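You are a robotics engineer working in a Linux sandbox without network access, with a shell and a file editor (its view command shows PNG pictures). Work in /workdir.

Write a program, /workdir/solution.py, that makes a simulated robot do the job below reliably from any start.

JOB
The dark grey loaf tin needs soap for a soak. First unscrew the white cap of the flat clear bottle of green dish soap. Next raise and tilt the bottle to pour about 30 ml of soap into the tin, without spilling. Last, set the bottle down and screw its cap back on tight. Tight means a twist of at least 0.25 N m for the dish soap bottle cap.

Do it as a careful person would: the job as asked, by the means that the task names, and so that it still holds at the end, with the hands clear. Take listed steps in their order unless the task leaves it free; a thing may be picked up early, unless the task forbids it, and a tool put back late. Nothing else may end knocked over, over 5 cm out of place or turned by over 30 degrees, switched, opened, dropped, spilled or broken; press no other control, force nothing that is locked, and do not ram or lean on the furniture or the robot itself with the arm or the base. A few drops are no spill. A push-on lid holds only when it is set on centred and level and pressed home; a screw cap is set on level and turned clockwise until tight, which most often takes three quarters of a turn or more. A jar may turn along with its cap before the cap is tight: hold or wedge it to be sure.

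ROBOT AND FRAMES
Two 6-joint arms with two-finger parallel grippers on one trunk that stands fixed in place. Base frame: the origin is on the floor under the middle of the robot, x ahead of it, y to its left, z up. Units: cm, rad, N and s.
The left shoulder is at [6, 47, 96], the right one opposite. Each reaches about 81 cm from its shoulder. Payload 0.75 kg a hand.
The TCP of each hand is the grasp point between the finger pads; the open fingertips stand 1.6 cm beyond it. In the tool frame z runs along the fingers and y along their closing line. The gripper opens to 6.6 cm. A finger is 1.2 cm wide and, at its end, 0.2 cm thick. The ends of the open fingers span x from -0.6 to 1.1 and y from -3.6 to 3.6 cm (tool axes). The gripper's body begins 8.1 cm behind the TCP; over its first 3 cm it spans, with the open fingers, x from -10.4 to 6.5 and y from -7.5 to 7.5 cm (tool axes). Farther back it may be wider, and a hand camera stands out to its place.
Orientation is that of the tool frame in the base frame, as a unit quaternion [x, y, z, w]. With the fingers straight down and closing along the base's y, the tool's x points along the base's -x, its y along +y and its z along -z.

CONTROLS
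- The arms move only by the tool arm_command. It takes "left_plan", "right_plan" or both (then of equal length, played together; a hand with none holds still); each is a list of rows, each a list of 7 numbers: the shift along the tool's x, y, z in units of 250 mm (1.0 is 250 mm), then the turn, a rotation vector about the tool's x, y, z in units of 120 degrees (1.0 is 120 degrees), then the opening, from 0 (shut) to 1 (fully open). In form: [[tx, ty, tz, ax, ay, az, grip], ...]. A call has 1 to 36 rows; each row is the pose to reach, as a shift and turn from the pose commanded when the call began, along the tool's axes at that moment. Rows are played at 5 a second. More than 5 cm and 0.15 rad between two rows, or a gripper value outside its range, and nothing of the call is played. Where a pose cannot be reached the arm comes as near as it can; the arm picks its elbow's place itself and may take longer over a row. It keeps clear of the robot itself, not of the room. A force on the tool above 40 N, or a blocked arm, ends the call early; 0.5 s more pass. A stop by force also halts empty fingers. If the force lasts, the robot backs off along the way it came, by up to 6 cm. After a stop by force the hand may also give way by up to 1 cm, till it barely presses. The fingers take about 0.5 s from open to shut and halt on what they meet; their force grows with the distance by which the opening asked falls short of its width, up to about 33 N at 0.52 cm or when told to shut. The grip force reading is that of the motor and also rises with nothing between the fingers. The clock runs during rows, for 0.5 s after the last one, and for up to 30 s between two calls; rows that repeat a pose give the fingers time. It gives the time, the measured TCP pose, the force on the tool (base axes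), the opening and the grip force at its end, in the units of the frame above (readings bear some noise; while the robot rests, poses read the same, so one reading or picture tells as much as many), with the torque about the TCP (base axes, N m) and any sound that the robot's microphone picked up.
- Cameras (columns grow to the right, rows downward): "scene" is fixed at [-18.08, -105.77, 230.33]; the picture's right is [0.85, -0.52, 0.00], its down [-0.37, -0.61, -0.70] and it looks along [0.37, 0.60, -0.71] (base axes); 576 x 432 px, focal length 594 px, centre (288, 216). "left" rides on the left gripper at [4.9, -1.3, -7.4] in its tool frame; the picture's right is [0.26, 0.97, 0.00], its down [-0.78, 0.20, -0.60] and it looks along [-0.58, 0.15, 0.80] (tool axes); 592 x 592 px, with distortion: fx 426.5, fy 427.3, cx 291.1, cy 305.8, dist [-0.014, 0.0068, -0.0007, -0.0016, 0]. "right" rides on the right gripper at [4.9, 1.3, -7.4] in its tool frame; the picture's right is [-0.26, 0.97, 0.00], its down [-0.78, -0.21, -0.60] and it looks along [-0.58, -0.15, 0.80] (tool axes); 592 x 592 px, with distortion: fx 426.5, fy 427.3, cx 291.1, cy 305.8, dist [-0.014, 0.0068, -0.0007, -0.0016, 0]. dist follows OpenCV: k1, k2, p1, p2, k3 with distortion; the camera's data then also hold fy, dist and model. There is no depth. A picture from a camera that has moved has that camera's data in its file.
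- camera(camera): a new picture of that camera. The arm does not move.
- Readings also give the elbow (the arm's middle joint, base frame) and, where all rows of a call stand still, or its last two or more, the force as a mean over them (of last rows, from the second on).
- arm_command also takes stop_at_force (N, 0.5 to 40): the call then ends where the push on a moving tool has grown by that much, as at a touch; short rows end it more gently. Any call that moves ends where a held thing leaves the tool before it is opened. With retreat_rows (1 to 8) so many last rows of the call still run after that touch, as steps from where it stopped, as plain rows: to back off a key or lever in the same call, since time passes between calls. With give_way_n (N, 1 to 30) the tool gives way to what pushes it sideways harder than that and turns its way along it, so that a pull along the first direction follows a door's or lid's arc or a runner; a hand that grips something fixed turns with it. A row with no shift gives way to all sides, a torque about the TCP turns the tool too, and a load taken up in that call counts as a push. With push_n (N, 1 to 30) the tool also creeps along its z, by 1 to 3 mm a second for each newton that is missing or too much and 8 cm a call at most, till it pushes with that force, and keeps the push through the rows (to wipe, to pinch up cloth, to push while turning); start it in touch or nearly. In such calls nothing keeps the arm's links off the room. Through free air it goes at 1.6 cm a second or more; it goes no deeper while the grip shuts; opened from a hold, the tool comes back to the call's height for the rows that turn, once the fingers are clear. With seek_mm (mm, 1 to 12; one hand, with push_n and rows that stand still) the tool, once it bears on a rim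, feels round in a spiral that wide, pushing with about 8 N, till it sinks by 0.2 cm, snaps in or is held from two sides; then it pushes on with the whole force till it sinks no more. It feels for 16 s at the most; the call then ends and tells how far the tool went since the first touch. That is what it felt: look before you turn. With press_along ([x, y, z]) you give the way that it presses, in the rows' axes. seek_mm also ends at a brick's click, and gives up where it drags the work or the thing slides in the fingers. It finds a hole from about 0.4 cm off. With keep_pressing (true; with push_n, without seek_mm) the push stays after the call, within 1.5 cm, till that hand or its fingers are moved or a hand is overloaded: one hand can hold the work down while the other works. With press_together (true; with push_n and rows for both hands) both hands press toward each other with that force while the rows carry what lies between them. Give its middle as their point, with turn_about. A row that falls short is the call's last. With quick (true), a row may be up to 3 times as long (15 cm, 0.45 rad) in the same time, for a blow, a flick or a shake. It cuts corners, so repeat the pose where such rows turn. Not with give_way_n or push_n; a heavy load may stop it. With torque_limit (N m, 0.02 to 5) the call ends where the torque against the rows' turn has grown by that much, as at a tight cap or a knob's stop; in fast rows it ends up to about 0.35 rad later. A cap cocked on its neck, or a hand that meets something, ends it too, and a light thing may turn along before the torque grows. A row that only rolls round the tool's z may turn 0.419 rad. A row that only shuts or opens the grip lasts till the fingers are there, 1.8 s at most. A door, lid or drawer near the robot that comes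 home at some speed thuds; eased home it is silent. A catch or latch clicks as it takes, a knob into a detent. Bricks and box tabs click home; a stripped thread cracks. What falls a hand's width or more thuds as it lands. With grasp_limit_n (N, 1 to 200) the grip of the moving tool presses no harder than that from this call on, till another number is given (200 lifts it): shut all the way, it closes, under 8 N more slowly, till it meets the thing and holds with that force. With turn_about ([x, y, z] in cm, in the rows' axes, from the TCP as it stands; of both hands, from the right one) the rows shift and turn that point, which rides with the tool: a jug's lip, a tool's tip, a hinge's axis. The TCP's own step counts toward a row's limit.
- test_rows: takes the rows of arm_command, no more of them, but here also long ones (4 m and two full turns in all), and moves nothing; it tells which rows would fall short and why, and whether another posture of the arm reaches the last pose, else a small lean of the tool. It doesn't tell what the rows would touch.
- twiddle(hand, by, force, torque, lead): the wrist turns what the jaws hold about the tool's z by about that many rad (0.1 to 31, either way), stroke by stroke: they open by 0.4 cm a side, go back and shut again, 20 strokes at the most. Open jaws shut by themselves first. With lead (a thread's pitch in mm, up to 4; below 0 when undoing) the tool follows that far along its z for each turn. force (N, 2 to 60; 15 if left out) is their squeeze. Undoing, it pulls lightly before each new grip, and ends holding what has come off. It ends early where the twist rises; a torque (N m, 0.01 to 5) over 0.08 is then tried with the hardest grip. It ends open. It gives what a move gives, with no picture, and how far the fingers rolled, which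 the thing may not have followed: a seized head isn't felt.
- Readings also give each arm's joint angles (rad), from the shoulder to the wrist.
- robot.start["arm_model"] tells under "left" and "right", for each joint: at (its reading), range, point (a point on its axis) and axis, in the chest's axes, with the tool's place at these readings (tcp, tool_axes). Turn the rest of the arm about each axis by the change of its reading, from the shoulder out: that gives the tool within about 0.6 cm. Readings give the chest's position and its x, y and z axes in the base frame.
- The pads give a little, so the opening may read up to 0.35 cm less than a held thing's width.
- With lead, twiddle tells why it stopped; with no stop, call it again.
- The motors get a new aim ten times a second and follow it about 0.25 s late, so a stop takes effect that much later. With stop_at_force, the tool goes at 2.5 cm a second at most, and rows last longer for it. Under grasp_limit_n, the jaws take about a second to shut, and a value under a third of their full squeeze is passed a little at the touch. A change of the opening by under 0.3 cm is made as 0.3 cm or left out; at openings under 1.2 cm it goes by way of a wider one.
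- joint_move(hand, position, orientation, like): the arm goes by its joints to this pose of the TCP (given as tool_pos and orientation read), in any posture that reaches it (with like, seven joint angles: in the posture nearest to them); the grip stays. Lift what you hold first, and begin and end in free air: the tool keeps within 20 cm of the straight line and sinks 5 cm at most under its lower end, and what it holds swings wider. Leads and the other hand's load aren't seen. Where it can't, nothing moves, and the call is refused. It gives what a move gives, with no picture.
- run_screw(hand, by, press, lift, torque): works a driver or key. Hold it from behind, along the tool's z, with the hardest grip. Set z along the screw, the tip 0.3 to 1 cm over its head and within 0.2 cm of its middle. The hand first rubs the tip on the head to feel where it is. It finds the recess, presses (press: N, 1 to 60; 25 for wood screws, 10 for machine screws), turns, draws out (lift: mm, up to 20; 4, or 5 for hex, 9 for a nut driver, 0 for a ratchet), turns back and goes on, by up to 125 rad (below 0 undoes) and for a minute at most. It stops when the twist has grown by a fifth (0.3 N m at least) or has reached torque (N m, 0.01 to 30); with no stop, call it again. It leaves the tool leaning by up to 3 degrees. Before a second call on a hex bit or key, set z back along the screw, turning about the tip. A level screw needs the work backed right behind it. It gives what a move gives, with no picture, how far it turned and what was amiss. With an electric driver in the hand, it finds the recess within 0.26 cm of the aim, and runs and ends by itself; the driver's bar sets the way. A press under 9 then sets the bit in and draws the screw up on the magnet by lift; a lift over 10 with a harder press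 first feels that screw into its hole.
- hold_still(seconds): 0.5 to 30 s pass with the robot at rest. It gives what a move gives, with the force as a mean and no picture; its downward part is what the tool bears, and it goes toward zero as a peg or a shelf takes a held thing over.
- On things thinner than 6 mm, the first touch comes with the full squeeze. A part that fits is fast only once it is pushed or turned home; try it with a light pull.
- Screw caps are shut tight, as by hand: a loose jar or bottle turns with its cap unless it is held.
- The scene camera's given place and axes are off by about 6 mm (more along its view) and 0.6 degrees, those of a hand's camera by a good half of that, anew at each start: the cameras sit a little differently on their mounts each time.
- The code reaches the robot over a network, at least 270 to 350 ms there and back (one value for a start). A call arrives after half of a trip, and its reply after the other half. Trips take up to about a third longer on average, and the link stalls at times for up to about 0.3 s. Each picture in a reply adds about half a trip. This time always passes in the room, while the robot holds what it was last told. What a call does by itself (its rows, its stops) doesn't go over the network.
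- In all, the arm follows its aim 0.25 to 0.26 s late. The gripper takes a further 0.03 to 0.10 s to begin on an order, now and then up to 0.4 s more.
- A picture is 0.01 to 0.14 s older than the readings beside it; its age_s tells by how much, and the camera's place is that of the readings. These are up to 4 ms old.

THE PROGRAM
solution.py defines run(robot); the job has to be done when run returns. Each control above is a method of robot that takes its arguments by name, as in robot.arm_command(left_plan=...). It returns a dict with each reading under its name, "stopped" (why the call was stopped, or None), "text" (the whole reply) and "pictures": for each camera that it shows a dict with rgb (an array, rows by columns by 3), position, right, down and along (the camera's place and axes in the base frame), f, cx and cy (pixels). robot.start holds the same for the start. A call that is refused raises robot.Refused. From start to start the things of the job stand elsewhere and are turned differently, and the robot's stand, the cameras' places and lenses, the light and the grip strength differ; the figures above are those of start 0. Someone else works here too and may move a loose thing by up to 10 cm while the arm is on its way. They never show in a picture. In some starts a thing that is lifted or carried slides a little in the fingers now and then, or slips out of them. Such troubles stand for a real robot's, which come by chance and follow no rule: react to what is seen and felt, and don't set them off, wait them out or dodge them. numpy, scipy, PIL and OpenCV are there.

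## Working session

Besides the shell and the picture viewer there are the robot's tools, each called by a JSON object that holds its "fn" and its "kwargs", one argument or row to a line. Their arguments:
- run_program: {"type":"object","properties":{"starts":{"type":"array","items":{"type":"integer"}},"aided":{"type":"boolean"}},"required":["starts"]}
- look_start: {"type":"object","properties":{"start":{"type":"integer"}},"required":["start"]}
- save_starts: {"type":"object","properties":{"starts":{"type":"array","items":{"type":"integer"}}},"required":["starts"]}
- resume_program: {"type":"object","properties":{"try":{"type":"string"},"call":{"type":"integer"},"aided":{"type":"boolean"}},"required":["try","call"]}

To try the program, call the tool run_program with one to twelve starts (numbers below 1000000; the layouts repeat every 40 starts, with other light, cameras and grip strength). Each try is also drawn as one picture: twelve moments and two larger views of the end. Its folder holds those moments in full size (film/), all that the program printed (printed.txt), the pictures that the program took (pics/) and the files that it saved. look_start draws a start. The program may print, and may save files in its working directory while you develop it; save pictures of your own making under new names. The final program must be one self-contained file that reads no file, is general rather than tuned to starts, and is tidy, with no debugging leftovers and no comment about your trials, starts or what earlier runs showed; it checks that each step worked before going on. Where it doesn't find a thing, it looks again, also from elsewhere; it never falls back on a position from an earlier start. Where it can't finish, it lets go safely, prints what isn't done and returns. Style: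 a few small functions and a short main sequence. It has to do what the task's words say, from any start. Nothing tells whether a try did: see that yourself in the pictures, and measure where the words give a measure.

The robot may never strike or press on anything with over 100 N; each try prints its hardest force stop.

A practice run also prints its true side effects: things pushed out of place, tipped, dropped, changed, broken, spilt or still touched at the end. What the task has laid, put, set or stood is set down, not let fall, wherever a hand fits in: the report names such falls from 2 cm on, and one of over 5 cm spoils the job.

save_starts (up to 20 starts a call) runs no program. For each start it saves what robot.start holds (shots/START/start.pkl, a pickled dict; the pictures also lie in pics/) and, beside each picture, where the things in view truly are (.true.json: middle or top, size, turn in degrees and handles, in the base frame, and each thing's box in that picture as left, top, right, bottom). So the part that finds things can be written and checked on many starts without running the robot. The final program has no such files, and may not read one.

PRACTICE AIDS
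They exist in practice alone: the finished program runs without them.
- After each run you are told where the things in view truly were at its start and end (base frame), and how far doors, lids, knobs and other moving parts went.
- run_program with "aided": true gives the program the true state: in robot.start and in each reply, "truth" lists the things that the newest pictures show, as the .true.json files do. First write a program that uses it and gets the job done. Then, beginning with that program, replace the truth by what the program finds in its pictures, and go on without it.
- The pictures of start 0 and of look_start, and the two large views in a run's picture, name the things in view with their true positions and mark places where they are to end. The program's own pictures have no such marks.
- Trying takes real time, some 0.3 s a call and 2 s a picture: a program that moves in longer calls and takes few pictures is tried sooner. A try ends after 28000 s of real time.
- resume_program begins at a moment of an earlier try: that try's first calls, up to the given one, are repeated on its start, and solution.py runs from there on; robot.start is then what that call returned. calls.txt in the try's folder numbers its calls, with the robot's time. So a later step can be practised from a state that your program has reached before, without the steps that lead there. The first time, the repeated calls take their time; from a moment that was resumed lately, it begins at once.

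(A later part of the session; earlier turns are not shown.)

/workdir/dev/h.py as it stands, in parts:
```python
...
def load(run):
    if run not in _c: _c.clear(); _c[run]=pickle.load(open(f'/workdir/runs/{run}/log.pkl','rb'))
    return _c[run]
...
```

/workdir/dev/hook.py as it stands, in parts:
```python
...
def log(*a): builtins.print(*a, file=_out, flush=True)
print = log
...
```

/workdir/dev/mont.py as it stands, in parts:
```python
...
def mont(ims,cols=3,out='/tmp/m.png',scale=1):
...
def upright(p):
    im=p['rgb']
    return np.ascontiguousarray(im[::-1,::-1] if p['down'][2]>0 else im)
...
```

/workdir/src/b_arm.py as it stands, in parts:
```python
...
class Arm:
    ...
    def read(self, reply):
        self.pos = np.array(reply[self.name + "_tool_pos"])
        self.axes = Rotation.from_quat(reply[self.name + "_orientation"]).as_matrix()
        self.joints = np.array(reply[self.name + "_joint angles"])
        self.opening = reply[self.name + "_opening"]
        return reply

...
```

```bash
cd /workdir && cat dev/e6.py dev/e7.py dev/e8.py dev/e9.py dev/e4.py dev/e3.py; cat dev/t5.py dev/t6.py dev/rect.py dev/mont.py; python tab.py
```

```text
class View:
    def __init__(s, pic): s.pic = pic
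def tin_gap(p, tin):
    q = np.abs((turn(UP, -tin[1]) @ (p - tin[0]))[:2]) - np.array(TIN_SIZE[:2]) / 2
    return np.linalg.norm(np.maximum(q, 0)) + min(q.max(), 0)
def work_spot(left, right, edge, tin):
    def room(p):
        back = ahead(right.facing(p)); side = np.cross(back, UP)
        return min(p[0] - edge - 4, tin_gap(p, tin) - 6, tin_gap(p - 8 * back + 7.5 * side, tin) - 2, tin_gap(p - 14 * back + 7.5 * side, tin) - 2,
                   46 - np.linalg.norm((p - left.shoulder)[:2]), 78 - np.linalg.norm((p - right.shoulder)[:2]))
    p = max((np.array([x, y, COUNTER]) for x in np.arange(25, 50, .5) for y in np.arange(0, 35, .5)), key=room)
    log('spot', p, room(p)); return p
def run(robot):
    T = robot.T; left, right = Arm(robot, 'left'), Arm(robot, 'right')
    for arm, h, roll in ((left, -35, 165), (right, 35, 165)):
        R = attitude(h, 42, roll); arm.swing(arm.shoulder + 23 * ahead(h) + 50.5 * UP + arm.HAND * R[:, 2], R); arm.look()
    cap = np.array(T['dish soap bottle cap']['centre']); tin = (np.array(T['loaf tin']['centre']), T['loaf tin']['yaw'])
    edge = T['porridge bowl']['centre'][0] - 35.5
    S = work_spot(left, right, edge, tin)
    h = right.facing(cap); R = attitude(h, 0)
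    right.swing(cap - 13 * ahead(h) + 1.5 * UP, R); right.look()
    right.go(cap - 6 * ahead(h), R, .3); right.look()
    right.go(cap, R, .3, step=1.5); right.look()
    right.fingers(0); z0 = right.pos[2]
    right.go(cap + 3 * UP, R); right.go(cap + 9.5 * UP - 4 * ahead(h), R); right.look()
    h = right.facing(S); R = attitude(h, 0); c = S + (z0 - COUNTER) * UP
    hl = left.facing(S); RL = attitude(hl, 90)
    left.swing(S + 30 * UP - 12 * ahead(hl), RL); left.look()
    right.swing(c + 9.5 * UP, R); right.go(c + 1 * UP, R, .3); log(right.lower(2.5)); right.fingers(1); left.look()
    right.go(right.pos - 9 * ahead(h), R); right.go(S - 11 * ahead(h) + 10 * UP, R); right.look(); left.look()
    cap = np.array(T['dish soap bottle cap']['centre'])
    left.go(cap + 6.5 * UP - 2 * ahead(hl), RL, .3); left.look()
    left.go(cap + 4 * UP, RL, .2); left.look()
    left.go(cap + 1 * UP, RL, .2); left.look()
    left.fingers(0); d = wrap(h - T['dish soap bottle']['yaw'], 180); left.roll(-np.radians(d), rate=.2); left.fingers(1); right.look()
    b = np.array(T['dish soap bottle']['centre']); b[2] = 100
    right.go(b - 6 * ahead(h), R, .3); right.look()
    right.go(b, R, .3, step=1.5); right.fingers(0); right.look(); left.look()
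class View:
    def __init__(s, pic): s.pic = pic
def run(robot):
    T = robot.T; left, right = Arm(robot, 'left'), Arm(robot, 'right'); right.grip = 0
    left.look()
    cap = np.array(T['dish soap bottle cap']['centre']); hl = left.facing(cap); RL = attitude(hl, 90)
    left.go(cap + 4 * UP, RL, .3); left.roll(2.8)
    left.go(cap + .8 * UP, RL @ turn(UP, 160), .3); left.fingers(0); left.look()
    for k in range(4): left.roll(-1.4, rise=.1); left.look()
    left.roll(2.8 - 0, rise=0) if 0 else None
    seat = left.pos.copy()
    left.go(seat + 3 * UP, left.axes); left.roll(2.8); left.look()
    left.go(seat + 3 * UP - 3 * ahead(hl), RL); left.look()
    left.go(seat + 3 * UP + 3 * ahead(hl), RL); left.look()
    left.go(seat + 2 * UP + 2 * ahead(hl), RL); left.look()
    left.go(seat + 7 * UP + 1 * ahead(hl), RL); left.look()
    left.go(seat + 2 * UP - 6 * ahead(hl), RL); left.look()
    left.go(seat + 3 * UP, RL); left.roll(-2.8); left.look()
class View:
    def __init__(s, pic): s.pic = pic
def run(robot):
    T = robot.T; left, right = Arm(robot, 'left'), Arm(robot, 'right'); right.grip = left.grip = 0
    seat = np.array([33.33, 17.8, 112.98]); hl = left.facing(seat); RL = attitude(hl, 90)
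    left.go(seat + 2 * UP, RL, .3); left.roll(-2.8)
    left.go(seat + 1.0 * UP, RL @ turn(UP, -160), .3)
    log(left.send([left.aim] * 3, push_n=8, seek_mm=4)); log(robot.last['text'])
    left.look()
    left.aim = (left.pos, left.axes)
    for k in range(8):
        s = left.roll(.7, rate=.25, push_n=5, torque_limit=.4); log(robot.last['text'].split('\n')[0])
        if s: break
    left.look()
    left.fingers(1); left.aim = (left.pos, left.axes); left.roll(-3); left.fingers(0)
    for k in range(4):
        s = left.roll(.7, rate=.1, torque_limit=.4); log(robot.last['text'].split('\n')[0])
        if s: break
    left.fingers(1); left.go(left.pos + 4 * UP); right.fingers(1); right.go(right.pos - 10 * right.axes[:, 2]); left.look()
class View:
    def __init__(s, pic): s.pic = pic
def run(robot):
    T = robot.T; left, right = Arm(robot, 'left'), Arm(robot, 'right')
    b = np.array(T['dish soap bottle']['centre']); yaw = T['dish soap bottle']['yaw']
    for arm, h in ((right, yaw), (left, yaw - 90)):
        for d, z, p in ((21, 101.5, 36), (15, 108, 36), (15, 101.5, 60)):
            R = attitude(h + 9 * arm.side, p, -12 * arm.side); cam = np.array([b[0], b[1], z]) - d * ahead(h)
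            pos = cam - R @ [4.9, 1.3 * arm.side, -7.4]
            if d == 21: arm.swing(pos + 6 * UP, R)
            arm.go(pos, R); arm.look()
        arm.go(arm.pos - 12 * ahead(h) + 10 * UP)
def run(robot):
    A = Arm(robot, 'right'); L = Arm(robot, 'left'); A.grip = L.grip = 0
    snap(robot, 'right', 'start')
    L.line([40, 33, 112], frame(-60, 90)); L.show('view')
    M = np.array([53.1, 10, 104.]); yaw = 48
    def pose(t):
        R = frame(yaw, 0, -t); m = M + UP * max(0, 19 * np.cos(np.radians(t)))
        return m + 11.8 * R[:, 0], R
    A.line(A.p + 14 * UP)
    A.line(*pose(0)); snap(robot, 'left', '0'); snap(robot, 'right', '0')
    t0 = 0
    for t in (60, 80, 86, 90, 94, 98, 102, 106, 110):
        ts = np.linspace(t0, t, int(np.ceil((t - t0) / 4)) + 1)[1:]; t0 = t
        r = A.play([(*pose(x), 0) for x in ts]); A.show(f'tilt {t}'); print(extra(r)); tr(r, 'dish soap bottle', 'loaf tin')
        snap(robot, 'left', str(t)); snap(robot, 'right', str(t))
        if t >= 90:
            robot.hold_still(seconds=2); snap(robot, 'left', str(t) + ' later')
    A.play([(*pose(x), 0) for x in np.linspace(110, 0, 20)[1:]]); snap(robot, 'left', 'end'); r = snap(robot, 'right', 'end'); tr(r)
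    dump()
def run(robot):
    T = things(robot.start); b = np.array(T['dish soap bottle']['centre']); yaw = T['dish soap bottle']['yaw']; tin = np.array(T['loaf tin']['centre'])
    A = Arm(robot, 'right'); L = Arm(robot, 'left')
    g = np.array([b[0], b[1], 100.])
    A.jump(g - 12 * head(yaw) + 8 * UP, frame(yaw, 0)); A.line(g - 8 * head(yaw)); print(qerr(A))
    A.line(g, step=1.5); print(qerr(A))
    A.line(grip=0, hold=3)
    A.line(g + 12 * UP); A.show('lift'); print(qerr(A))
    A.read(robot.hold_still(seconds=2)); A.show('lift'); print(qerr(A))
    S = np.array([31, 13, 100.])
    A.line(S + 12 * UP, frame(67, 0)); print(qerr(A))
    A.line(S - .6 * UP); A.show('down'); print(qerr(A))
    r = snap(robot, 'right', 'down'); tr(r, 'dish soap bottle')
    c = np.array(things(r)['dish soap bottle cap']['centre'])
    L.line(c + [-6, 8, 5], frame(-54, 90)); print(qerr(L))
    L.line(c + [0, 0, 5]); print(qerr(L)); roll(L, 2.8); L.show('rolled')
    L.line(L.p - 3.2 * UP, step=1); L.show('at'); print(qerr(L)); snap(robot, 'left', 'at')
    for s in range(2):
        L.line(grip=0, hold=2); L.show('shut'); tr(snap(robot, 'left', 'shut'), 'dish soap bottle cap', 'dish soap bottle')
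        for k in range(4):
            r = roll(L, -1.4, .07); L.show('turn'); print(extra(r)); tr(r, 'dish soap bottle cap', 'dish soap bottle')
        if s == 0:
            L.line(grip=.8, hold=1); roll(L, 5.6, step=.41)
    snap(robot, 'left', 'turned')
    L.line(L.p + 3 * UP, step=.5); L.show('lift'); tr(snap(robot, 'left', 'lifted')); snap(robot, 'right', 'lifted')
    roll(L, 2.8, step=.41); snap(robot, 'left', 'lifted')
    L.line([30, 32, 115], frame(-40, 85)); snap(robot, 'left', 'away')
    dump()
exec(open('/workdir/dev/h.py').read())
from scipy.optimize import minimize
sys.path.insert(0,'/workdir')
def tin(a=12.5,b=6.5,w=.65,h=6.8,fa=10.4,fb=4.5,fh=.3,r=1.2):
    return a,b,w,h,fa,fb,fh,r
def oblong(h,a,b,r,n=14):
    q=[np.c_[np.full(n//2,a),np.linspace(0,b-r,n//2+1)[:-1]+(b-r)/n],np.c_[a-r+r*np.cos([.5,1.07]),b-r+r*np.sin([.5,1.07])],np.c_[np.linspace(a-r,0,n+1)[:-1]-(a-r)/n/2,np.full(n,b)]]
    q=np.concatenate(q); q=np.r_[q,q[::-1]*[-1,1]]; q=np.r_[q,-q]; return np.c_[q,np.full(len(q),h)]
ims=[]
for s,i in ((24,0),(39,0),(3,0),(13,1),(39,1)):
    L=load(f'009_start{s}'); e=L[i]; v=view(e); T=true(L[1],'loaf tin')
    sh=Shape(loops=[oblong(6.75,12.5,6.5,1.3)])
    p,f=v.find(sh,T,[4,4,1.5,8],coarse=.3); print(s,f,p[:4]-T,p[4:])
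    row=[]
    for h in (6.75,.2):
        X,Y=np.meshgrid(np.arange(-14,14,1/32),np.arange(-8,8,1/32)); at=v.pixels(v.place(np.c_[X.ravel(),Y.ravel(),np.full(X.size,h)],p[None])[0]).reshape(X.shape)
        im=cv2.remap(v.rgb,at.real.astype('f4'),at.imag.astype('f4'),cv2.INTER_CUBIC).clip(0,255); im=(255*(im/255)**.7).astype('u1')
        for x in range(-14,14):
            for y in range(-8,8): cv2.circle(im,((x+14)*32,(y+8)*32),1+(x%5==0 and y%5==0),(255,0,0),-1)
        ims.append(im)
mont(ims[:8],2)
exec(open('/workdir/dev/h.py').read())
D={s:load(f'009_start{s}')[:2] for s in (3,7,13,17,24,39)}
for EPS,MAXF in ((3,1),(3,5),(1,5),(10,5),(3,7)):
    print('---',EPS,MAXF); o='';o2=''
    for s,L in D.items():
        T=true(L[1],'loaf tin'); v=view(L[0]); p,f=v.find(TIN,[57,14,90,0],[20,25,1.5,100],coarse=.8,count=30000); d=p[:4]-T; d[3]=wrap(d[3],180); o+=f' {f:.2f}{d.round(1)}'
        v=view(L[1]); T=true(L[1],'dish soap bottle'); R=[v.find(BOTTLE,[58,-10,90,y],[22,25,1.5,30],coarse=.3,count=10000) for y in range(0,360,45)]
        good=[(f,p) for p,f in R if np.linalg.norm(p[:2]-T[:2])<4]; bad=[f for p,f in R if np.linalg.norm(p[:2]-T[:2])>=4]+[v.find(BOTTLE,[T[0],T[1]+k,90,y],[15,7,1.5,30],coarse=.3,count=4000)[1] for k in (-15,15) for y in (0,90)]
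        f,p=max(good,key=lambda g:g[0]) if good else (0,np.zeros(6)); d=p[:4]-T; d[3]=wrap(d[3],180); o2+=f' {f:.2f}/{max(bad):.2f}{d.round(1)}'
    print(o); print(o2)
import sys,pickle,numpy as np,cv2
sys.path.insert(0,'/workdir/dev')
from ov import proj
from mont import mont
from scipy.spatial.transform import Rotation as Ro
def ray(p,uv):
    K=np.array([[p['f'],0,p['cx']],[0,p['fy'],p['cy']],[0,0,1]])
    x=cv2.undistortPoints(np.array([[uv]],float),K,np.array(p['dist'],float))[0,0]
    v=np.array([p['right'],p['down'],p['along']]).T@[x[0],x[1],1]; return v/np.linalg.norm(v)
def fix(p,uvs,Ps):
    a=[ray(p,uv) for uv in uvs]; b=[(P-p['position'])/np.linalg.norm(P-p['position']) for P in np.array(Ps,float)]
    R,e=Ro.align_vectors(b,a); print('rot',R.as_rotvec(degrees=True).round(1),e, np.degrees(np.arccos(a[0]@a[1])),np.degrees(np.arccos(b[0]@b[1])))
    return dict(p,right=R.apply(p['right']),down=R.apply(p['down']),along=R.apply(p['along']))
def rect(p,o,u,s=50,w=5,h0=-2,h1=23):
    U,H=np.meshgrid(np.arange(-w,w,1/s),np.arange(h1,h0,-1/s))
    P=o+U[...,None]*u+H[...,None]*[0,0,1]
    q=proj(p,P.reshape(-1,3)).reshape(*U.shape,2).astype('f4')
    im=cv2.remap(p['rgb'],q[...,0],q[...,1],cv2.INTER_CUBIC); im=(255*(im/255)**.6).astype('u1')
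    for k in range(-w,w+1):
        for j in range(h0,h1+1):
            cv2.circle(im,(int((k+w)*s),int((h1-j)*s)),2,(255,0,0) if k else (255,255,0),-1)
    for j in range(h0,h1): cv2.putText(im,str(j),(3,int((h1-j)*s)-3),0,.5,(255,255,0),1)
    return im
if __name__=='__main__':
    L=pickle.load(open('runs/012_start1/log.pkl','rb')); b=np.array([48.3,-7.8,90]); w=np.array([np.cos(np.radians(42)),np.sin(np.radians(42)),0]); n=np.array([-w[1],w[0],0]); U=np.array([0,0,1.])
    f=lambda u,v:(591-u,591-v)
    p0=fix(L[0]['pic'],[f(308,68),f(357,553)],[b+21.7*U-1.5*w,b-3.4*w])
    p3=fix(L[3]['pic'],[f(270,54),f(242,529)],[b+21.7*U+1.5*n,b+1.9*n])
    p1=fix(L[1]['pic'],[f(326,158),f(372,580)],[b+21.7*U-1.5*w,b+4.3*U+3.8*w])
    mont([rect(p0,b,-n),rect(p3,b,-w),rect(p1,b,-n)],3)
import sys,pickle,numpy as np,cv2
def mont(ims,cols=3,out='/tmp/m.png',scale=1):
    h=max(i.shape[0] for i in ims);w=max(i.shape[1] for i in ims)
    rows=(len(ims)+cols-1)//cols
    W=np.zeros((rows*h,cols*w,3),'u1')
    for k,i in enumerate(ims):
        if i.ndim==2: i=np.dstack([i]*3)
        W[k//cols*h:k//cols*h+i.shape[0],k%cols*w:k%cols*w+i.shape[1]]=i
    if scale!=1: W=cv2.resize(W,None,fx=scale,fy=scale,interpolation=cv2.INTER_AREA if scale<1 else cv2.INTER_CUBIC)
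    cv2.imwrite(out,W[...,::-1])
def upright(p):
    im=p['rgb']
    return np.ascontiguousarray(im[::-1,::-1] if p['down'][2]>0 else im)
if __name__=='__main__':
    L=pickle.load(open(sys.argv[1]+'/log.pkl','rb'))
    idx=eval(sys.argv[2]) if len(sys.argv)>2 and sys.argv[2] else range(len(L))
    ims=[]
    for i in idx:
        im=upright(L[i]['pic']).copy(); cv2.putText(im,f"{i} {L[i]['tag']}",(5,20),0,.6,(255,255,0),2); ims.append(im)
    mont(ims,int(sys.argv[3]) if len(sys.argv)>3 else 3,scale=float(sys.argv[4]) if len(sys.argv)>4 else 1)
0 B [58.4, -13.4, 100.7] [7.9, 4.5, 21.4] 140.0 C [109.9, 111.7] T [57.4, 20.9, 93.5] [25.0, 13.0, 7.0] 9.0 [65.5, 38.5, 93.4] [ -18.08 -105.77  230.33] 593.5
1 B [48.3, -7.8, 100.7] [7.9, 4.5, 21.4] 42.0 C [109.9, 111.7] T [53.1, 14.1, 93.5] [25.0, 13.0, 7.0] -82.0 [60.5, 43.5, 93.4] [ 89.95 -63.65 163.18] 593.5
2 B [58.8, -12.9, 100.7] [7.9, 4.5, 21.4] -6.0 C [109.9, 111.7] T [52.0, 17.0, 93.5] [25.0, 13.0, 7.0] -90.0 [60.5, 38.5, 93.4] [ 31.43  68.82 177.07] 593.5
3 B [67.7, -16.9, 100.7] [7.9, 4.5, 21.4] 115.0 C None T [58.3, 18.2, 93.5] [25.0, 13.0, 7.0] -7.0 [65.5, 38.5, 93.4] [  3.07 -53.19 178.86] 443.7
4 B [68.7, -18.0, 100.7] [7.9, 4.5, 21.4] -29.0 C None T [53.1, 8.1, 93.5] [25.0, 13.0, 7.0] -80.0 [60.5, 33.5, 93.4] [ 48.85  80.64 166.62] 502.3
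5 B [59.4, -22.9, 100.7] [7.9, 4.5, 21.4] -58.0 C [109.9, 111.7] T [52.6, 16.6, 93.5] [25.0, 13.0, 7.0] -173.0 [60.5, 33.5, 93.4] [  15.04 -107.34  180.55] 593.5
6 B [62.4, -10.0, 100.7] [7.9, 4.5, 21.4] 102.0 C None T [53.7, 11.9, 93.5] [25.0, 13.0, 7.0] 79.0 [60.5, 43.5, 93.4] [-28.07 -77.12 186.49] 593.5
7 B [53.5, -7.5, 100.7] [7.9, 4.5, 21.4] -102.0 C None T [50.7, 16.9, 93.5] [25.0, 13.0, 7.0] 106.0 [60.5, 43.5, 93.4] [-12.98  65.55 150.47] 592.4
8 B [46.6, -11.1, 100.7] [7.9, 4.5, 21.4] 17.0 C [109.9, 111.7] T [53.4, 16.1, 93.5] [25.0, 13.0, 7.0] 94.0 [60.5, 38.5, 93.4] [ 42.9   73.94 170.83] 524.3
9 B [51.4, -2.8, 100.7] [7.9, 4.5, 21.4] 35.0 C None T [52.0, 27.0, 93.5] [25.0, 13.0, 7.0] -90.0 [60.5, 48.5, 93.4] [ -1.28  52.4  178.56] 494.9
10 B [60.2, -20.9, 100.7] [7.9, 4.5, 21.4] -99.0 C [109.9, 111.7] T [57.6, 16.0, 93.5] [25.0, 13.0, 7.0] 179.0 [60.5, 33.5, 93.4] [-58.07 -68.02 204.09] 593.5
11 B [57.8, -19.7, 100.7] [7.9, 4.5, 21.4] 66.0 C [109.9, 111.7] T [57.0, 19.5, 93.5] [25.0, 13.0, 7.0] 166.0 [60.5, 38.5, 93.4] [  5.    63.98 169.78] 431.7
12 B [55.4, -12.0, 100.7] [7.9, 4.5, 21.4] -22.0 C [109.9, 111.7] T [52.7, 21.6, 93.5] [25.0, 13.0, 7.0] 174.0 [60.5, 38.5, 93.4] [  33.37 -106.09  188.01] 593.5
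13 B [66.8, -20.9, 100.7] [7.9, 4.5, 21.4] 102.0 C [109.9, 111.7] T [59.4, 13.3, 93.5] [25.0, 13.0, 7.0] 173.0 [60.5, 33.5, 93.4] [-56.06 -69.14 205.35] 593.5
14 B [53.7, -13.3, 100.7] [7.9, 4.5, 21.4] -65.0 C [109.9, 111.7] T [51.3, 12.3, 93.5] [25.0, 13.0, 7.0] -77.0 [60.5, 38.5, 93.4] [-13.61 -57.61 160.97] 583.4
15 B [60.2, -24.0, 100.7] [7.9, 4.5, 21.4] 162.0 C [109.9, 111.7] T [53.3, 14.9, 93.5] [25.0, 13.0, 7.0] -177.0 [60.5, 33.5, 93.4] [ 22.38 -78.47 161.13] 593.5
16 B [69.1, -11.8, 100.7] [7.9, 4.5, 21.4] -27.0 C None T [62.3, 14.7, 93.5] [25.0, 13.0, 7.0] 73.0 None [ 11.05 -70.23 166.17] 471.9
17 B [55.1, -4.9, 100.7] [7.9, 4.5, 21.4] -15.0 C None T [67.1, 22.0, 93.5] [25.0, 13.0, 7.0] -3.0 None [ 24.81 -78.98 164.44] 593.5
18 B [55.1, -20.2, 100.7] [7.9, 4.5, 21.4] 110.0 C None T [52.1, 14.4, 93.5] [25.0, 13.0, 7.0] 15.0 [60.5, 33.5, 93.4] [-34.19 -90.34 159.72] 593.5
19 B [67.4, -11.6, 100.7] [7.9, 4.5, 21.4] -53.0 C None T [56.1, 20.5, 93.5] [25.0, 13.0, 7.0] -170.0 [65.5, 38.5, 93.4] [  8.59 -58.17 178.14] 426.5
20 B [59.6, -16.5, 100.7] [7.9, 4.5, 21.4] 158.0 C [109.9, 111.7] T [55.0, 22.2, 93.5] [25.0, 13.0, 7.0] -177.0 [60.5, 38.5, 93.4] [ 84.91  54.98 183.71] 578.6
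21 B [57.3, -4.9, 100.7] [7.9, 4.5, 21.4] 105.0 C None T [53.0, 24.3, 93.5] [25.0, 13.0, 7.0] 86.0 [60.5, 48.5, 93.4] [-12.51   1.1  150.04] 233.0
22 B [56.8, -7.8, 100.7] [7.9, 4.5, 21.4] -51.0 C None T [52.7, 16.1, 93.5] [25.0, 13.0, 7.0] -83.0 [60.5, 48.5, 93.4] [-21.22 -82.59 188.63] 593.5
23 B [62.0, -16.0, 100.7] [7.9, 4.5, 21.4] 63.0 C [109.9, 111.7] T [52.0, 12.0, 93.5] [25.0, 13.0, 7.0] -90.0 [60.5, 33.5, 93.4] [  4.84  62.87 171.63] 430.7
24 B [57.6, -14.1, 100.7] [7.9, 4.5, 21.4] 131.0 C [109.9, 111.7] T [50.2, 12.9, 93.5] [25.0, 13.0, 7.0] 2.0 [60.5, 33.5, 93.4] [ -3.42 -53.76 175.07] 503.7
25 B [49.4, -4.8, 100.7] [7.9, 4.5, 21.4] -12.0 C None T [54.3, 20.1, 93.5] [25.0, 13.0, 7.0] 86.0 [60.5, 43.5, 93.4] [ 85.62  59.64 172.5 ] 558.6
26 B [47.7, -5.6, 100.7] [7.9, 4.5, 21.4] 177.0 C None T [51.5, 20.3, 93.5] [25.0, 13.0, 7.0] -94.0 [60.5, 43.5, 93.4] [ 52.82 -79.07 162.08] 559.7
27 B [53.3, -6.1, 100.7] [7.9, 4.5, 21.4] -120.0 C None T [52.0, 20.0, 93.5] [25.0, 13.0, 7.0] -68.0 [60.5, 43.5, 93.4] [ 77.16 -82.84 144.62] 593.5
28 B [52.8, -11.5, 100.7] [7.9, 4.5, 21.4] -143.0 C [109.9, 111.7] T [54.2, 14.1, 93.5] [25.0, 13.0, 7.0] -10.0 [60.5, 33.5, 93.4] [ 89.62 -81.9  137.82] 590.2
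29 B [68.1, -18.2, 100.7] [7.9, 4.5, 21.4] 54.0 C None T [55.2, 6.8, 93.5] [25.0, 13.0, 7.0] 93.0 [60.5, 33.5, 93.4] [ 47.14  84.31 160.64] 593.5
30 B [63.2, -6.4, 100.7] [7.9, 4.5, 21.4] -43.0 C None T [52.2, 26.8, 93.5] [25.0, 13.0, 7.0] -175.0 [60.5, 43.5, 93.4] [  1.05 -60.16 171.43] 445.6
31 B [56.3, -23.2, 100.7] [7.9, 4.5, 21.4] -172.0 C [109.9, 111.7] T [50.5, 10.0, 93.5] [25.0, 13.0, 7.0] 115.0 [60.5, 33.5, 93.4] [ 53.97  95.89 200.72] 593.5
32 B [56.4, -8.0, 100.7] [7.9, 4.5, 21.4] -39.0 C None T [53.4, 24.5, 93.5] [25.0, 13.0, 7.0] 9.0 [60.5, 43.5, 93.4] [ 12.77 -64.16 175.12] 417.9
33 B [55.7, -6.0, 100.7] [7.9, 4.5, 21.4] -117.0 C None T [55.3, 19.1, 93.5] [25.0, 13.0, 7.0] 87.0 [60.5, 43.5, 93.4] [ 24.73  89.93 132.55] 593.5
34 B [54.9, -0.8, 100.7] [7.9, 4.5, 21.4] 46.0 C None T [52.8, 24.6, 93.5] [25.0, 13.0, 7.0] -164.0 [60.5, 43.5, 93.4] [ 84.51 -79.79 149.17] 590.5
35 B [56.1, -10.4, 100.7] [7.9, 4.5, 21.4] -106.0 C None T [55.0, 18.5, 93.5] [25.0, 13.0, 7.0] 95.0 [60.5, 43.5, 93.4] [ -2.1   60.97 167.98] 479.8
36 B [66.7, -22.2, 100.7] [7.9, 4.5, 21.4] -91.0 C [109.9, 111.7] T [57.0, 17.0, 93.5] [25.0, 13.0, 7.0] 0.0 [60.5, 33.5, 93.4] [ -47.18 -131.87  162.4 ] 593.5
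37 B [57.9, -1.5, 100.7] [7.9, 4.5, 21.4] -76.0 C None T [52.0, 23.3, 93.5] [25.0, 13.0, 7.0] 169.0 [60.5, 43.5, 93.4] [ -3.64 -78.7  129.69] 593.5
38 B [54.2, 3.9, 100.7] [7.9, 4.5, 21.4] 88.0 C [109.9, 111.7] T [51.3, 24.8, 93.5] [25.0, 13.0, 7.0] 71.0 None [ 61.69 -55.71 187.73] 593.5
39 B [56.1, -20.4, 100.7] [7.9, 4.5, 21.4] 165.0 C [109.9, 111.7] T [52.0, -0.6, 93.5] [25.0, 13.0, 7.0] 89.0 [60.5, 23.5, 93.4] [ 46.45  82.22 162.29] 593.5
```

```bash
cd /workdir && cat runs/009_start7/out.txt | cut -c1-220; cat runs/011_start7/out.txt | cut -c1-260; cat shots/7/pics/*.true.json | head -60
```

```text
1 3s l swing [ 36.9   25.35 133.28] o6.6 q[ 0.61 -0.18  1.02 -0.    1.46 -2.88] F[ -8.   8. -17.] Mz-0.06 B[53.5, -7.5, 100.7] y-102 t0 C[53.5, -7.5, 110.8] y-102 t0  
2 PIC0 left look
3 7s r swing [ 36.96 -25.28 133.49] o6.6 q[ 0.61 -0.18  1.02 -0.    1.46  2.88] F[-2. -4. -4.] Mz0.06 B[53.5, -7.5, 100.7] y-102 t0 C[53.5, -7.5, 110.8] y-102 t0  
4 PIC1 right look
spot [33.5 16.  90. ] 4.281774790374389
5 11s r swing [ 43.46 -15.73 112.27] o6.6 q[ 0.7  -0.12  2.18  0.01 -0.49 -0.01] F[2. 0. 8.] Mz0.05 B[53.5, -7.5, 100.7] y-102 t0 C[53.5, -7.5, 110.8] y-102 t0  
6 PIC2 right look
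7 13s r go [ 48.94 -11.53 110.64] o6.6 q[ 0.69  0.12  1.96  0.   -0.5  -0.  ] F[-12.  -9.  -1.] Mz-0.02 B[53.5, -7.5, 100.7] y-102 t0 C[53.5, -7.5, 110.8] y-102 t0  
8 PIC3 right look
9 15s r go [ 53.5   -7.39 110.89] o6.6 q[ 0.7   0.29  1.69  0.01 -0.41 -0.01] F[-12. -11.  -1.] Mz-0.02 B[53.5, -7.5, 100.7] y-102 t0 C[53.5, -7.5, 110.8] y-102 t0  
10 PIC4 right look
11 17s r fingers [ 53.51  -7.28 110.94] o2.73 q[ 0.69  0.29  1.69 -0.01 -0.41  0.01] F[-12.  -8.  -0.] Mz0.0 B[53.2, -7.3, 100.7] y-102 t2 C[52.9, -7.1, 110.8] y-102 t2  
12 18s r go [ 53.71  -7.33 113.14] o2.73 q[ 0.69  0.27  1.64  0.   -0.33  0.  ] F[  1.   0. -12.] Mz0.01 B[53.3, -7.3, 102.9] y-102 t2 C[53.1, -7.1, 113.0] y-102 t2  
13 19s r go [ 53.54  -7.51 113.62] o2.73 q[ 0.69  0.26  1.64  0.   -0.33 -0.  ] F[16. 14. -4.] Mz-0.05 B[53.2, -7.5, 103.4] y-102 t2 C[52.9, -7.3, 113.5] y-102 t2  
14 21s r go [ 50.36 -10.26 120.6 ] o2.73 q[ 0.69  0.07  1.67  0.   -0.17 -0.01] F[14. 11.  0.] Mz0.03 B[50.1, -10.2, 110.4] y-102 t2 C[49.8, -10.0, 120.5] y-102 t2  
15 PIC5 right look
16 25s l swing [ 25.54  24.96 120.03] o6.6 q[ 0.84 -0.11  1.21  0.    2.04 -0.  ] F[ 2. -1.  6.] Mz0.02 B[50.1, -10.2, 110.3] y-102 t2 C[49.7, -10.1, 120.4] y-102 t2  
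17 PIC6 left look
18 27s r swing [ 33.67  16.14 119.57] o2.7 q[ 1.16  0.47  1.1   0.01  0.01 -0.01] F[-11. -22.  -9.] Mz-0.01 B[33.6, 16.1, 109.0] y-76 t2 C[33.4, 16.2, 119.1] y-76 t2  
19 29s r go [ 33.68  16.05 111.29] o2.7 q[ 1.16  0.51  1.32  0.01 -0.24 -0.02] F[1. 2. 5.] Mz-0.02 B[33.4, 16.0, 100.8] y-76 t2 C[33.1, 16.2, 110.9] y-76 t2  
20 30s r go [ 33.67  16.14 111.77] o2.7 q[ 1.16  0.51  1.31  0.   -0.25  0.  ] F[ 0. -1. -8.] Mz0.03 B[33.3, 16.2, 101.3] y-76 t2 C[33.0, 16.3, 111.4] y-76 t2  
21 31s r lower [ 33.59  16.17 111.47] o2.7 q[ 1.16  0.52  1.32  0.01 -0.27 -0.01] F[2. 3. 5.] Mz0.04 B[33.3, 16.3, 101.0] y-76 t2 C[33.0, 16.3, 111.1] y-76 t2  
22 32s r lower [ 33.58  16.16 111.24] o2.7 q[ 1.16  0.52  1.32  0.02 -0.28 -0.01] F[ 0. -1.  5.] Mz0.04 B[33.3, 16.3, 100.7] y-76 t2 C[32.9, 16.3, 110.8] y-76 t2  
23 33s r lower [ 33.58  16.16 111.24] o2.7 q[ 1.16  0.52  1.33  0.02 -0.29 -0.01] F[1. 3. 8.] Mz-0.04 B[33.3, 16.3, 100.7] y-76 t2 C[32.9, 16.3, 110.8] y-76 t2  
True
24 35s r fingers [ 33.6   16.15 111.23] o6.6 q[ 1.16  0.52  1.33  0.02 -0.29 -0.02] F[2. 1. 1.] Mz0.05 B[33.6, 16.4, 100.7] y-76 t0 C[33.7, 16.4, 110.8] y-76 t0  
25 PIC7 left look
26 37s r go [ 30.04   7.97 111.72] o6.6 q[ 1.16  0.23  1.76  0.01 -0.45 -0.01] F[ 7. 17. -2.] Mz0.01 B[33.6, 16.4, 100.7] y-76 t0 C[33.6, 16.4, 110.8] y-76 t0  
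27 39s r go [ 29.13   6.04 100.18] o6.6 q[ 1.16  0.39  1.98 -0.01 -0.8   0.  ] F[0. 3. 7.] Mz-0.06 B[33.6, 16.4, 100.7] y-76 t0 C[33.6, 16.4, 110.8] y-76 t0  
28 PIC8 right look
29 PIC9 left look
30 42s l go [ 32.23  17.98 117.38] o6.6 q[ 0.84  0.22  0.89  0.    2.03 -0.01] F[-14.  13. -18.] Mz0.05 B[33.6, 16.4, 100.7] y-76 t0 C[33.6, 16.4, 110.8] y-76 t0  
31 PIC10 left look
32 43s l go [ 33.63  16.39 114.75] o6.6 q[ 0.84  0.26  0.93  0.    1.96 -0.01] F[ 3. -2.  9.] Mz0.01 B[33.6, 16.4, 100.7] y-76 t0 C[33.6, 16.4, 110.8] y-76 t0  
33 PIC11 left look
34 45s l go [ 33.7   16.28 111.99] o6.6 q[ 0.84  0.22  1.08  0.    1.84 -0.01] F[ 16. -16.  12.] Mz-0.04 B[33.6, 16.4, 100.7] y-76 t0 C[33.6, 16.4, 110.8] y-76 t0  
35 46s l go [ 33.63  16.38 111.78] o6.6 q[ 0.84  0.21  1.1   0.    1.83 -0.01] F[ 15. -16.  13.] Mz-0.03 B[33.6, 16.4, 100.7] y-76 t0 C[33.6, 16.4, 110.8] y-76 t0  
36 PIC12 left look
37 48s l fingers [ 33.55  16.47 111.79] o2.89 q[ 0.84  0.21  1.11  0.    1.82 -0.01] F[ 7. -6.  0.] Mz0.0 B[33.4, 16.3, 100.7] y-76 t1 C[33.2, 16.2, 110.8] y-76 t1  
38 50s l roll [ 33.48  16.42 111.86] o2.89 q[ 0.84  0.21  1.11  0.    1.82 -0.66] F[ 5. -6.  2.] Mz0.02 B[33.8, 16.5, 100.8] y-113 t3 C[33.4, 16.2, 110.9] y-113 t3  
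39 52s l fingers [ 33.46  16.42 111.88] o6.58 q[ 0.84  0.2   1.11  0.    1.82 -0.66] F[ 6. -5.  1.] Mz-0.03 B[34.2, 16.9, 100.7] y-113 t0 C[34.2, 16.9, 110.8] y-113 t0  
40 PIC13 right look
41 53s r go [31.78 11.37 99.89] o6.6 q[ 1.15  0.54  1.71 -0.02 -0.67  0.01] F[ -8. -15.   2.] Mz-0.07 B[34.2, 16.8, 100.7] y-113 t0 C[34.2, 16.8, 110.8] y-113 t0  
42 PIC14 right look
43 56s r go [34.24 16.79 99.84] o6.6 q[ 1.15  0.7   1.4  -0.03 -0.52  0.02] F[ -8. -17.   3.] Mz-0.01 B[34.2, 16.8, 100.7] y-113 t0 C[34.2, 16.8, 110.8] y-113 t0  
44 58s r fingers [34.33 16.92 99.86] o3.93 q[ 1.15  0.7   1.39 -0.03 -0.52  0.02] F[ -4. -13.   2.] Mz0.04 B[33.7, 17.0, 100.7] y-111 t2 C[33.4, 17.1, 110.8] y-111 t2  
45 PIC15 right look
46 PIC16 left look
1 90s l go [ 32.94  18.27 116.61] o2.94 q[ 0.82  0.17  0.99 -0.    1.93 -0.  ] F[ 14. -15.  14.] Mz-0.07 B[33.8, 17.1, 100.7] y-111 t1 C[33.0, 17.5, 114.9] y50 t5  
2 91s l go [ 32.88  18.34 116.38] o2.94 q[ 0.82  0.17  1.   -0.01  1.93  0.  ] F[ 1. -2.  7.] Mz0.0 B[33.8, 17.1, 100.7] y-111 t1 C[32.9, 17.6, 114.6] y50 t5  
3 92s l go [ 32.94  18.47 116.28] o2.94 q[ 0.82  0.17  1.   -0.01  1.94  0.  ] F[-11.  12. -13.] Mz0.04 B[33.8, 17.1, 100.7] y-111 t1 C[33.0, 17.8, 114.5] y50 t4  
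4 94s l roll [ 33.08  18.46 116.33] o2.94 q[ 0.81  0.17  1.   -0.    1.93  2.79] F[-1.  0. -0.] Mz-0.02 B[33.8, 17.1, 100.7] y-111 t1 C[33.2, 17.7, 114.5] y-150 t4  
5 95s l go [ 33.3   18.08 114.07] o2.94 q[ 0.81  0.18  1.07 -0.    1.89  2.79] F[ 4. -1. 11.] Mz0.04 B[33.8, 17.1, 100.7] y-111 t1 C[33.4, 17.4, 112.2] y-150 t3  
6 101s l  [ 33.59  18.03 113.78] o2.94 q[ 0.82  0.15  1.12 -0.01  1.82  2.8 ] F[-5.  7. -9.] Mz0.04 B[34.0, 17.0, 100.7] y-112 t0 C[33.7, 17.2, 112.0] y-149 t12 stopped in row 3 (left hand): the force on the tool passed its limit at 40 N (the readings are from
stopped in row 3 (left hand): the force on the tool passed its limit at 40 N (the readings are from after the stop); the commanded pose is now the measured one
time: 101.2
left_tool_pos: [33.59, 18.03, 113.78]
left_orientation: [0.838, -0.545, 0.027, 0.0]
left_ft_force: [-5.0, 6.6, -8.6]
left_mean force: [2.23, -1.4, 18.55]
left_moment: [-0.26, -0.27, 0.04]
left_opening: 2.94
left_finger_force: 32.4
left_joint angles: [0.817, 0.147, 0.0, 1.124, -0.012, 1.817, 2.8]
left_elbow: [13.01, 39.51, 124.78]
right_tool_pos: [34.64, 16.94, 99.83]
right_orientation: [-0.38, 0.597, 0.393, 0.587]
right_ft_force: [-1.2, -4.3, -0.8]
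right_mean force: [-0.95, -3.51, 2.59]
right_moment: [0.25, -0.08, -0.02]
right_opening: 3.9
right_finger_force: 32.7
right_joint angles: [1.147, 0.71, 0.0, 1.382, -0.023, -0.52, 0.04]
right_elbow: [15.91, -25.01, 114.79]
left joints allow a turn about the tool's z of: [5.76, -0.175]
the left tool went since the first touch: [0.25, 0.0, -0.26]
chest position: [-0.0, -0.0, 96.0]
chest axes: [[1.0, 0.0, 0.0], [0.0, 1.0, 0.0], [0.0, 0.0, 1.0]]
stops so far: 1, the hardest at 40 N
stopped in row 3 (left hand): the force on the tool passed its limit at 40 N (the readings are from after the stop); the commanded pose is now the measured one
7 PIC0 left look
8 103s l roll [ 33.78  17.93 113.01] o2.94 q[ 0.81  0.15  1.15 -0.01  1.79  2.1 ] F[ 12. -10.  15.] Mz-0.02 B[34.0, 17.0, 100.7] y-112 t0 C[33.9, 17.1, 111.2] y171 t9  stops so far: 1, the hardest at 40 N
time: 103.1
9 104s l roll [ 33.82  17.88 112.93] o2.94 q[ 0.81  0.13  1.17 -0.01  1.77  1.41] F[ 13. -13.  20.] Mz0.07 B[33.9, 17.0, 100.7] y-112 t0 C[33.9, 17.1, 111.2] y131 t6  stops so far: 1, the hardest at 40 N
time: 104.5
10 106s l roll [ 33.68  17.79 112.86] o2.94 q[ 0.82  0.13  1.17 -0.01  1.77  0.71] F[ 10. -10.  18.] Mz0.06 B[33.9, 17.1, 100.7] y-112 t1 C[33.7, 17.1, 111.1] y92 t1  stops so far: 1, the hardest at 40 N
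time: 106.0
11 108s l roll [ 33.47  17.63 112.79] o2.94 q[0.82 0.13 1.18 0.   1.76 0.02] F[ 11. -13.  19.] Mz0.03 B[33.8, 17.1, 100.7] y-112 t1 C[33.6, 17.0, 111.1] y52 t2  stops so far: 1, the hardest at 40 N
time: 107.5
12 109s l roll [ 33.42  17.63 112.73] o2.94 q[ 0.82  0.13  1.19  0.    1.76 -0.68] F[ 5. -8. 15.] Mz0.04 B[33.8, 17.1, 100.7] y-112 t2 C[33.5, 16.9, 111.0] y12 t2  stops so far: 1, the hardest at 40 N
time: 108.9
13 110s l roll [ 33.29  17.69 112.65] o2.94 q[ 0.82  0.12  1.19  0.    1.76 -1.39] F[ 3. -6. 16.] Mz0.0 B[33.7, 17.1, 100.7] y-112 t2 C[33.4, 17.0, 111.0] y-28 t2  stops so far: 1, the hardest at 40 N
time: 110.3
14 112s l roll [ 33.43  17.69 112.59] o2.94 q[ 0.82  0.12  1.2  -0.    1.75 -2.09] F[  8. -12.  20.] Mz0.09 B[33.8, 17.1, 100.7] y-112 t1 C[33.5, 17.0, 110.9] y-70 t2  stops so far: 1, the hardest at 40 N
time: 111.9
15 113s l roll [ 33.55  17.63 112.48] o2.94 q[ 0.82  0.12  1.2  -0.01  1.73 -2.79] F[  9. -11.  19.] Mz0.04 B[33.9, 17.0, 100.7] y-112 t1 C[33.7, 16.9, 110.9] y-109 t2  stops so far: 1, the hardest at 40 N
time: 113.3
16 PIC1 left look
17 115s l fingers [ 33.58  17.81 112.21] o6.6 q[ 0.82  0.12  1.21 -0.01  1.74 -2.8 ] F[ 2. -4.  6.] Mz0.02 B[33.9, 17.0, 100.7] y-112 t1 C[33.8, 16.9, 110.9] y-110 t1  stops so far: 1, the hardest at 40 N
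18 117s l roll [ 33.6   17.96 112.1 ] o6.6 q[ 0.82  0.12  1.22 -0.01  1.74 -1.31] F[ 2. -1.  6.] Mz-0.07 B[33.9, 17.0, 100.7] y-112 t1 C[33.8, 16.9, 110.9] y-110 t1  stops so far: 1, the hardest at 40 N
19 119s l roll [ 33.57  17.93 112.07] o6.6 q[ 0.82  0.12  1.22 -0.01  1.74  0.18] F[-6.  6. -5.] Mz0.02 B[33.9, 17.0, 100.7] y-112 t1 C[33.8, 16.9, 110.9] y-110 t1  stops so far: 1, the hardest at 40 N
20 120s l fingers [ 33.55  17.93 112.05] o2.86 q[ 0.82  0.12  1.21 -0.01  1.74  0.2 ] F[-8.  7.  0.] Mz0.03 B[34.0, 17.0, 100.7] y-112 t0 C[33.9, 17.0, 110.9] y-110 t0  stops so far: 1, the hardest at 40 N
21 123s l roll [ 33.44  17.82 112.05] o2.89 q[ 0.82  0.12  1.21 -0.    1.74 -0.45] F[-3.  4. -3.] Mz-0.08 B[33.9, 17.0, 100.8] y-112 t2 C[33.6, 16.8, 110.9] y-146 t2 stopped in row 7 (left hand): the torque grew by the amount asked; the commanded pose is now t
time: 123.2
22 125s l fingers [ 33.43  17.81 112.06] o6.58 q[ 0.82  0.12  1.21  0.    1.74 -0.45] F[-3.  3. -3.] Mz-0.02 B[33.9, 17.0, 100.8] y-112 t2 C[33.6, 16.7, 110.9] y-147 t2  stops so far: 1, the hardest at 40 N
23 126s l go [ 33.33  17.91 116.23] o6.58 q[ 0.82  0.16  1.01  0.    1.89 -0.45] F[-11.  14. -15.] Mz-0.07 B[33.9, 17.0, 100.8] y-112 t2 C[33.7, 16.7, 110.9] y-147 t2  stops so far: 1, the hardest at 40 N
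24 128s r fingers [34.58 17.   99.87] o6.6 q[ 1.15  0.71  1.38 -0.03 -0.52  0.04] F[-1. -4. -1.] Mz0.02 B[34.2, 17.3, 100.7] y-112 t0 C[34.3, 17.3, 110.8] y-147 t0  stops so far: 1, the hardest at 40 N
25 130s r go [ 30.91   7.9  101.05] o6.6 q[ 1.14  0.44  1.87 -0.04 -0.76  0.04] F[ 6. 16. -7.] Mz-0.05 B[34.1, 17.3, 100.7] y-112 t0 C[34.1, 17.3, 110.8] y-147 t0  stops so far: 1, the hardest at 40 N
26 131s r go [ 30.53   7.91 100.75] o6.6 q[ 1.15  0.44  1.88 -0.02 -0.76  0.03] F[ 1. -0.  4.] Mz0.05 B[34.1, 17.3, 100.7] y-112 t0 C[34.1, 17.3, 110.8] y-147 t0  stops so far: 1, the hardest at 40 N
27 132s r go [ 30.36   7.93 100.54] o6.6 q[ 1.15  0.44  1.88 -0.02 -0.76  0.04] F[-0.  3.  4.] Mz-0.07 B[34.1, 17.3, 100.7] y-112 t0 C[34.1, 17.3, 110.8] y-147 t0  stops so far: 1, the hardest at 40 N
28 PIC2 left look
{"time_s": 0.0, "things": [{"name": "dish soap bottle", "centre": [53.5, -7.5, 100.7], "size": [7.9, 4.5, 21.4], "yaw": -102.0, "tilt": 0, "foot_top_z": [90.0, 111.3]}, {"name": "loaf tin", "centre": [50.7, 16.9, 93.5], "size": [25.0, 13.0, 7.0], "yaw": 106.0, "tilt": 0, "foot_top_z": [90.0, 97.0]}, {"name": "porridge bowl", "centre": [60.5, 43.5, 93.4], "size": [15.0, 14.8, 6.8], "yaw": -90.0, "tilt": 0, "foot_top_z": [90.0, 96.8], "box": [80, 331, 239, 448]}, {"name": "dish brush", "centre": [32.0, 80.0, 92.0], "size": [25.0, 5.0, 3.9], "yaw": -90.0, "tilt": 0, "foot_top_z": [90.0, 93.9], "handles": [[31.9, 86.5, 91.3]], "box": [517, 145, 597, 217]}, {"name": "used fork", "centre": [60.0, 56.0, 91.1], "size": [19.5, 2.5, 2.2], "yaw": -6.0, "tilt": 0, "foot_top_z": [90.0, 92.2], "handles": [[57.3, 56.3, 90.7]], "box": [249, 312, 326, 436]}, {"name": "greasy spoon", "centre": [60.0, 61.0, 90.9], "size": [18.9, 3.9, 1.8], "yaw": 3.0, "tilt": 0, "foot_top_z": [90.0,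 91.8], "handles": [[57.4, 60.9, 90.8]], "box": [298, 320, 358, 437]}, {"name": "mug of coffee", "centre": [59.0, 71.5, 94.7], "size": [11.6, 7.8, 9.5], "yaw": -120.0, "tilt": 0, "foot_top_z": [90.0, 99.5], "handles": [[56.3, 66.9, 95.5]], "box": [390, 377, 448, 488]}]}{"time_s": 0.0, "things": [{"name": "dish soap bottle", "centre": [53.5, -7.5, 100.7], "size": [7.9, 4.5, 21.4], "yaw": -102.0, "tilt": 0, "foot_top_z": [90.0, 111.3]}, {"name": "loaf tin", "centre": [50.7, 16.9, 93.5], "size": [25.0, 13.0, 7.0], "yaw": 106.0, "tilt": 0, "foot_top_z": [90.0, 97.0]}, {"name": "porridge bowl", "centre": [60.5, 43.5, 93.4], "size": [15.0, 14.8, 6.8], "yaw": -90.0, "tilt": 0, "foot_top_z": [90.0, 96.8]}, {"name": "dish brush", "centre": [32.0, 80.0, 92.0], "size": [25.0, 5.0, 3.9], "yaw": -90.0, "tilt": 0, "foot_top_z": [90.0, 93.9], "handles": [[31.9, 86.5, 91.3]]}, {"name": "used fork", "centre": [60.0, 56.0, 91.1], "size": [19.5, 2.5, 2.2], "yaw": -6.0, "tilt": 0, "foot_top_z": [90.0, 92.2], "handles": [[57.3, 56.3, 90.7]]}, {"name": "greasy spoon", "centre": [60.0, 61.0, 90.9], "size": [18.9, 3.9, 1.8], "yaw": 3.0, "tilt": 0, "foot_top_z": [90.0, 91.8], "handles": [[57.4, 60.9, 90.8]]}, {"name": "mug of coffee", "centre": [59.0, 71.5, 94.7], "size": [11.6, 7.8, 9.5], "yaw": -120.0, "tilt": 0, "foot_top_z": [90.0, 99.5], "handles": [[56.3, 66.9, 95.5]]}]}{"time_s": 0.0, "things": [{"name": "dish soap bottle", "centre": [53.5, -7.5, 100.7], "size": [7.9, 4.5, 21.4], "yaw": -102.0, "tilt": 0, "foot_top_z": [90.0, 111.3], "box": [261, 193, 300, 292]}, {"name": "loaf tin", "centre": [50.7, 16.9, 93.5], "size": [25.0, 13.0, 7.0], "yaw": 106.0, "tilt": 0, "foot_top_z": [90.0, 97.0], "box": [112, 272, 259, 398]}, {"name": "porridge bowl", "centre": [60.5, 43.5, 93.4], "size": [15.0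, 14.8, 6.8], "yaw": -90.0, "tilt": 0, "foot_top_z": [90.0, 96.8], "box": [0, 337, 52, 425]}, {"name": "dish brush", "centre": [32.0, 80.0, 92.0], "size": [25.0, 5.0, 3.9], "yaw": -90.0, "tilt": 0, "foot_top_z": [90.0, 93.9], "handles": [[31.9, 86.5, 91.3]]}, {"name": "used fork", "centre": [60.0, 56.0, 91.1], "size": [19.5, 2.5, 2.2], "yaw": -6.0, "tilt": 0, "foot_top_z": [90.0, 92.2], "handles": [[57.3, 56.3, 90.7]]}, {"name": "greasy spoon", "centre": [60.0, 61.0, 90.9], "size": [18.9, 3.9, 1.8], "yaw": 3.0, "tilt": 0, "foot_top_z": [90.0, 91.8], "handles": [[57.4, 60.9, 90.8]]}, {"name": "mug of coffee", "centre": [59.0, 71.5, 94.7], "size": [11.6, 7.8, 9.5], "yaw": -120.0, "tilt": 0, "foot_top_z": [90.0, 99.5], "handles": [[56.3, 66.9, 95.5]]}]}
```

View /workdir/start0/pics/000_scene.png

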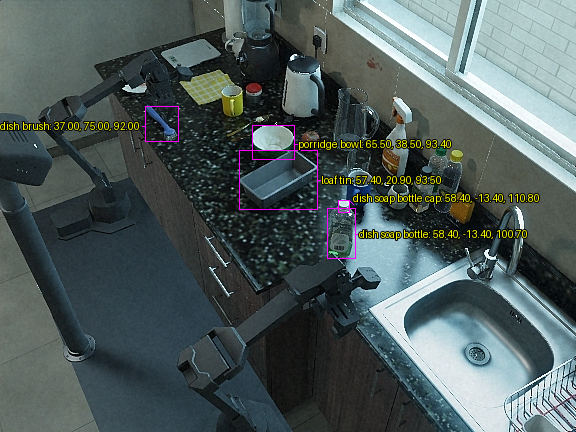

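```bash
cd /workdir && cat > /tmp/a.py <<'E'
exec(open('/workdir/dev/h.py').read())
from mont import upright
ims=[]
for s in (3,7,13,17,24,39):
    L=load(f'009_start{s}')
    for i in (0,1):
        im=(255*(upright(L[i]['pic'])/255)**.7).astype('u1'); cv2.putText(im,f'{s} {L[i]["cam"]}',(5,20),0,.7,(255,255,0),2); ims.append(im)
mont(ims,4,scale=.75)
E
python /tmp/a.py; cp /tmp/m.png /tmp/m1.png; python - <<'E'
import pickle
for r in ('006_start1','007_start1'):
    L=pickle.load(open(f'/workdir/runs/{r}/log.pkl','rb'))
    print(r,[(i,e['cam'],e['tag']) for i,e in enumerate(L)], L[0].keys())
E
```

```text
006_start1 [(0, 'right', 'down'), (1, 'left', 'at'), (2, 'left', 'shut'), (3, 'left', 'shut'), (4, 'left', 'turned'), (5, 'left', 'lifted'), (6, 'right', 'lifted'), (7, 'left', 'lifted'), (8, 'left', 'away')] dict_keys(['tag', 'cam', 'pic', 'r', 'arms'])
007_start1 [(0, 'right', 'start'), (1, 'left', '0'), (2, 'right', '0'), (3, 'left', '60'), (4, 'right', '60'), (5, 'left', '80'), (6, 'right', '80'), (7, 'left', '86'), (8, 'right', '86'), (9, 'left', '90'), (10, 'right', '90'), (11, 'left', '90 later'), (12, 'left', '94'), (13, 'right', '94'), (14, 'left', '94 later'), (15, 'left', '98'), (16, 'right', '98'), (17, 'left', '98 later'), (18, 'left', '102'), (19, 'right', '102'), (20, 'left', '102 later'), (21, 'left', '106'), (22, 'right', '106'), (23, 'left', '106 later'), (24, 'left', '110'), (25, 'right', '110'), (26, 'left', '110 later'), (27, 'left', 'end'), (28, 'right', 'end')] dict_keys(['tag', 'cam', 'pic', 'r', 'arms'])
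```

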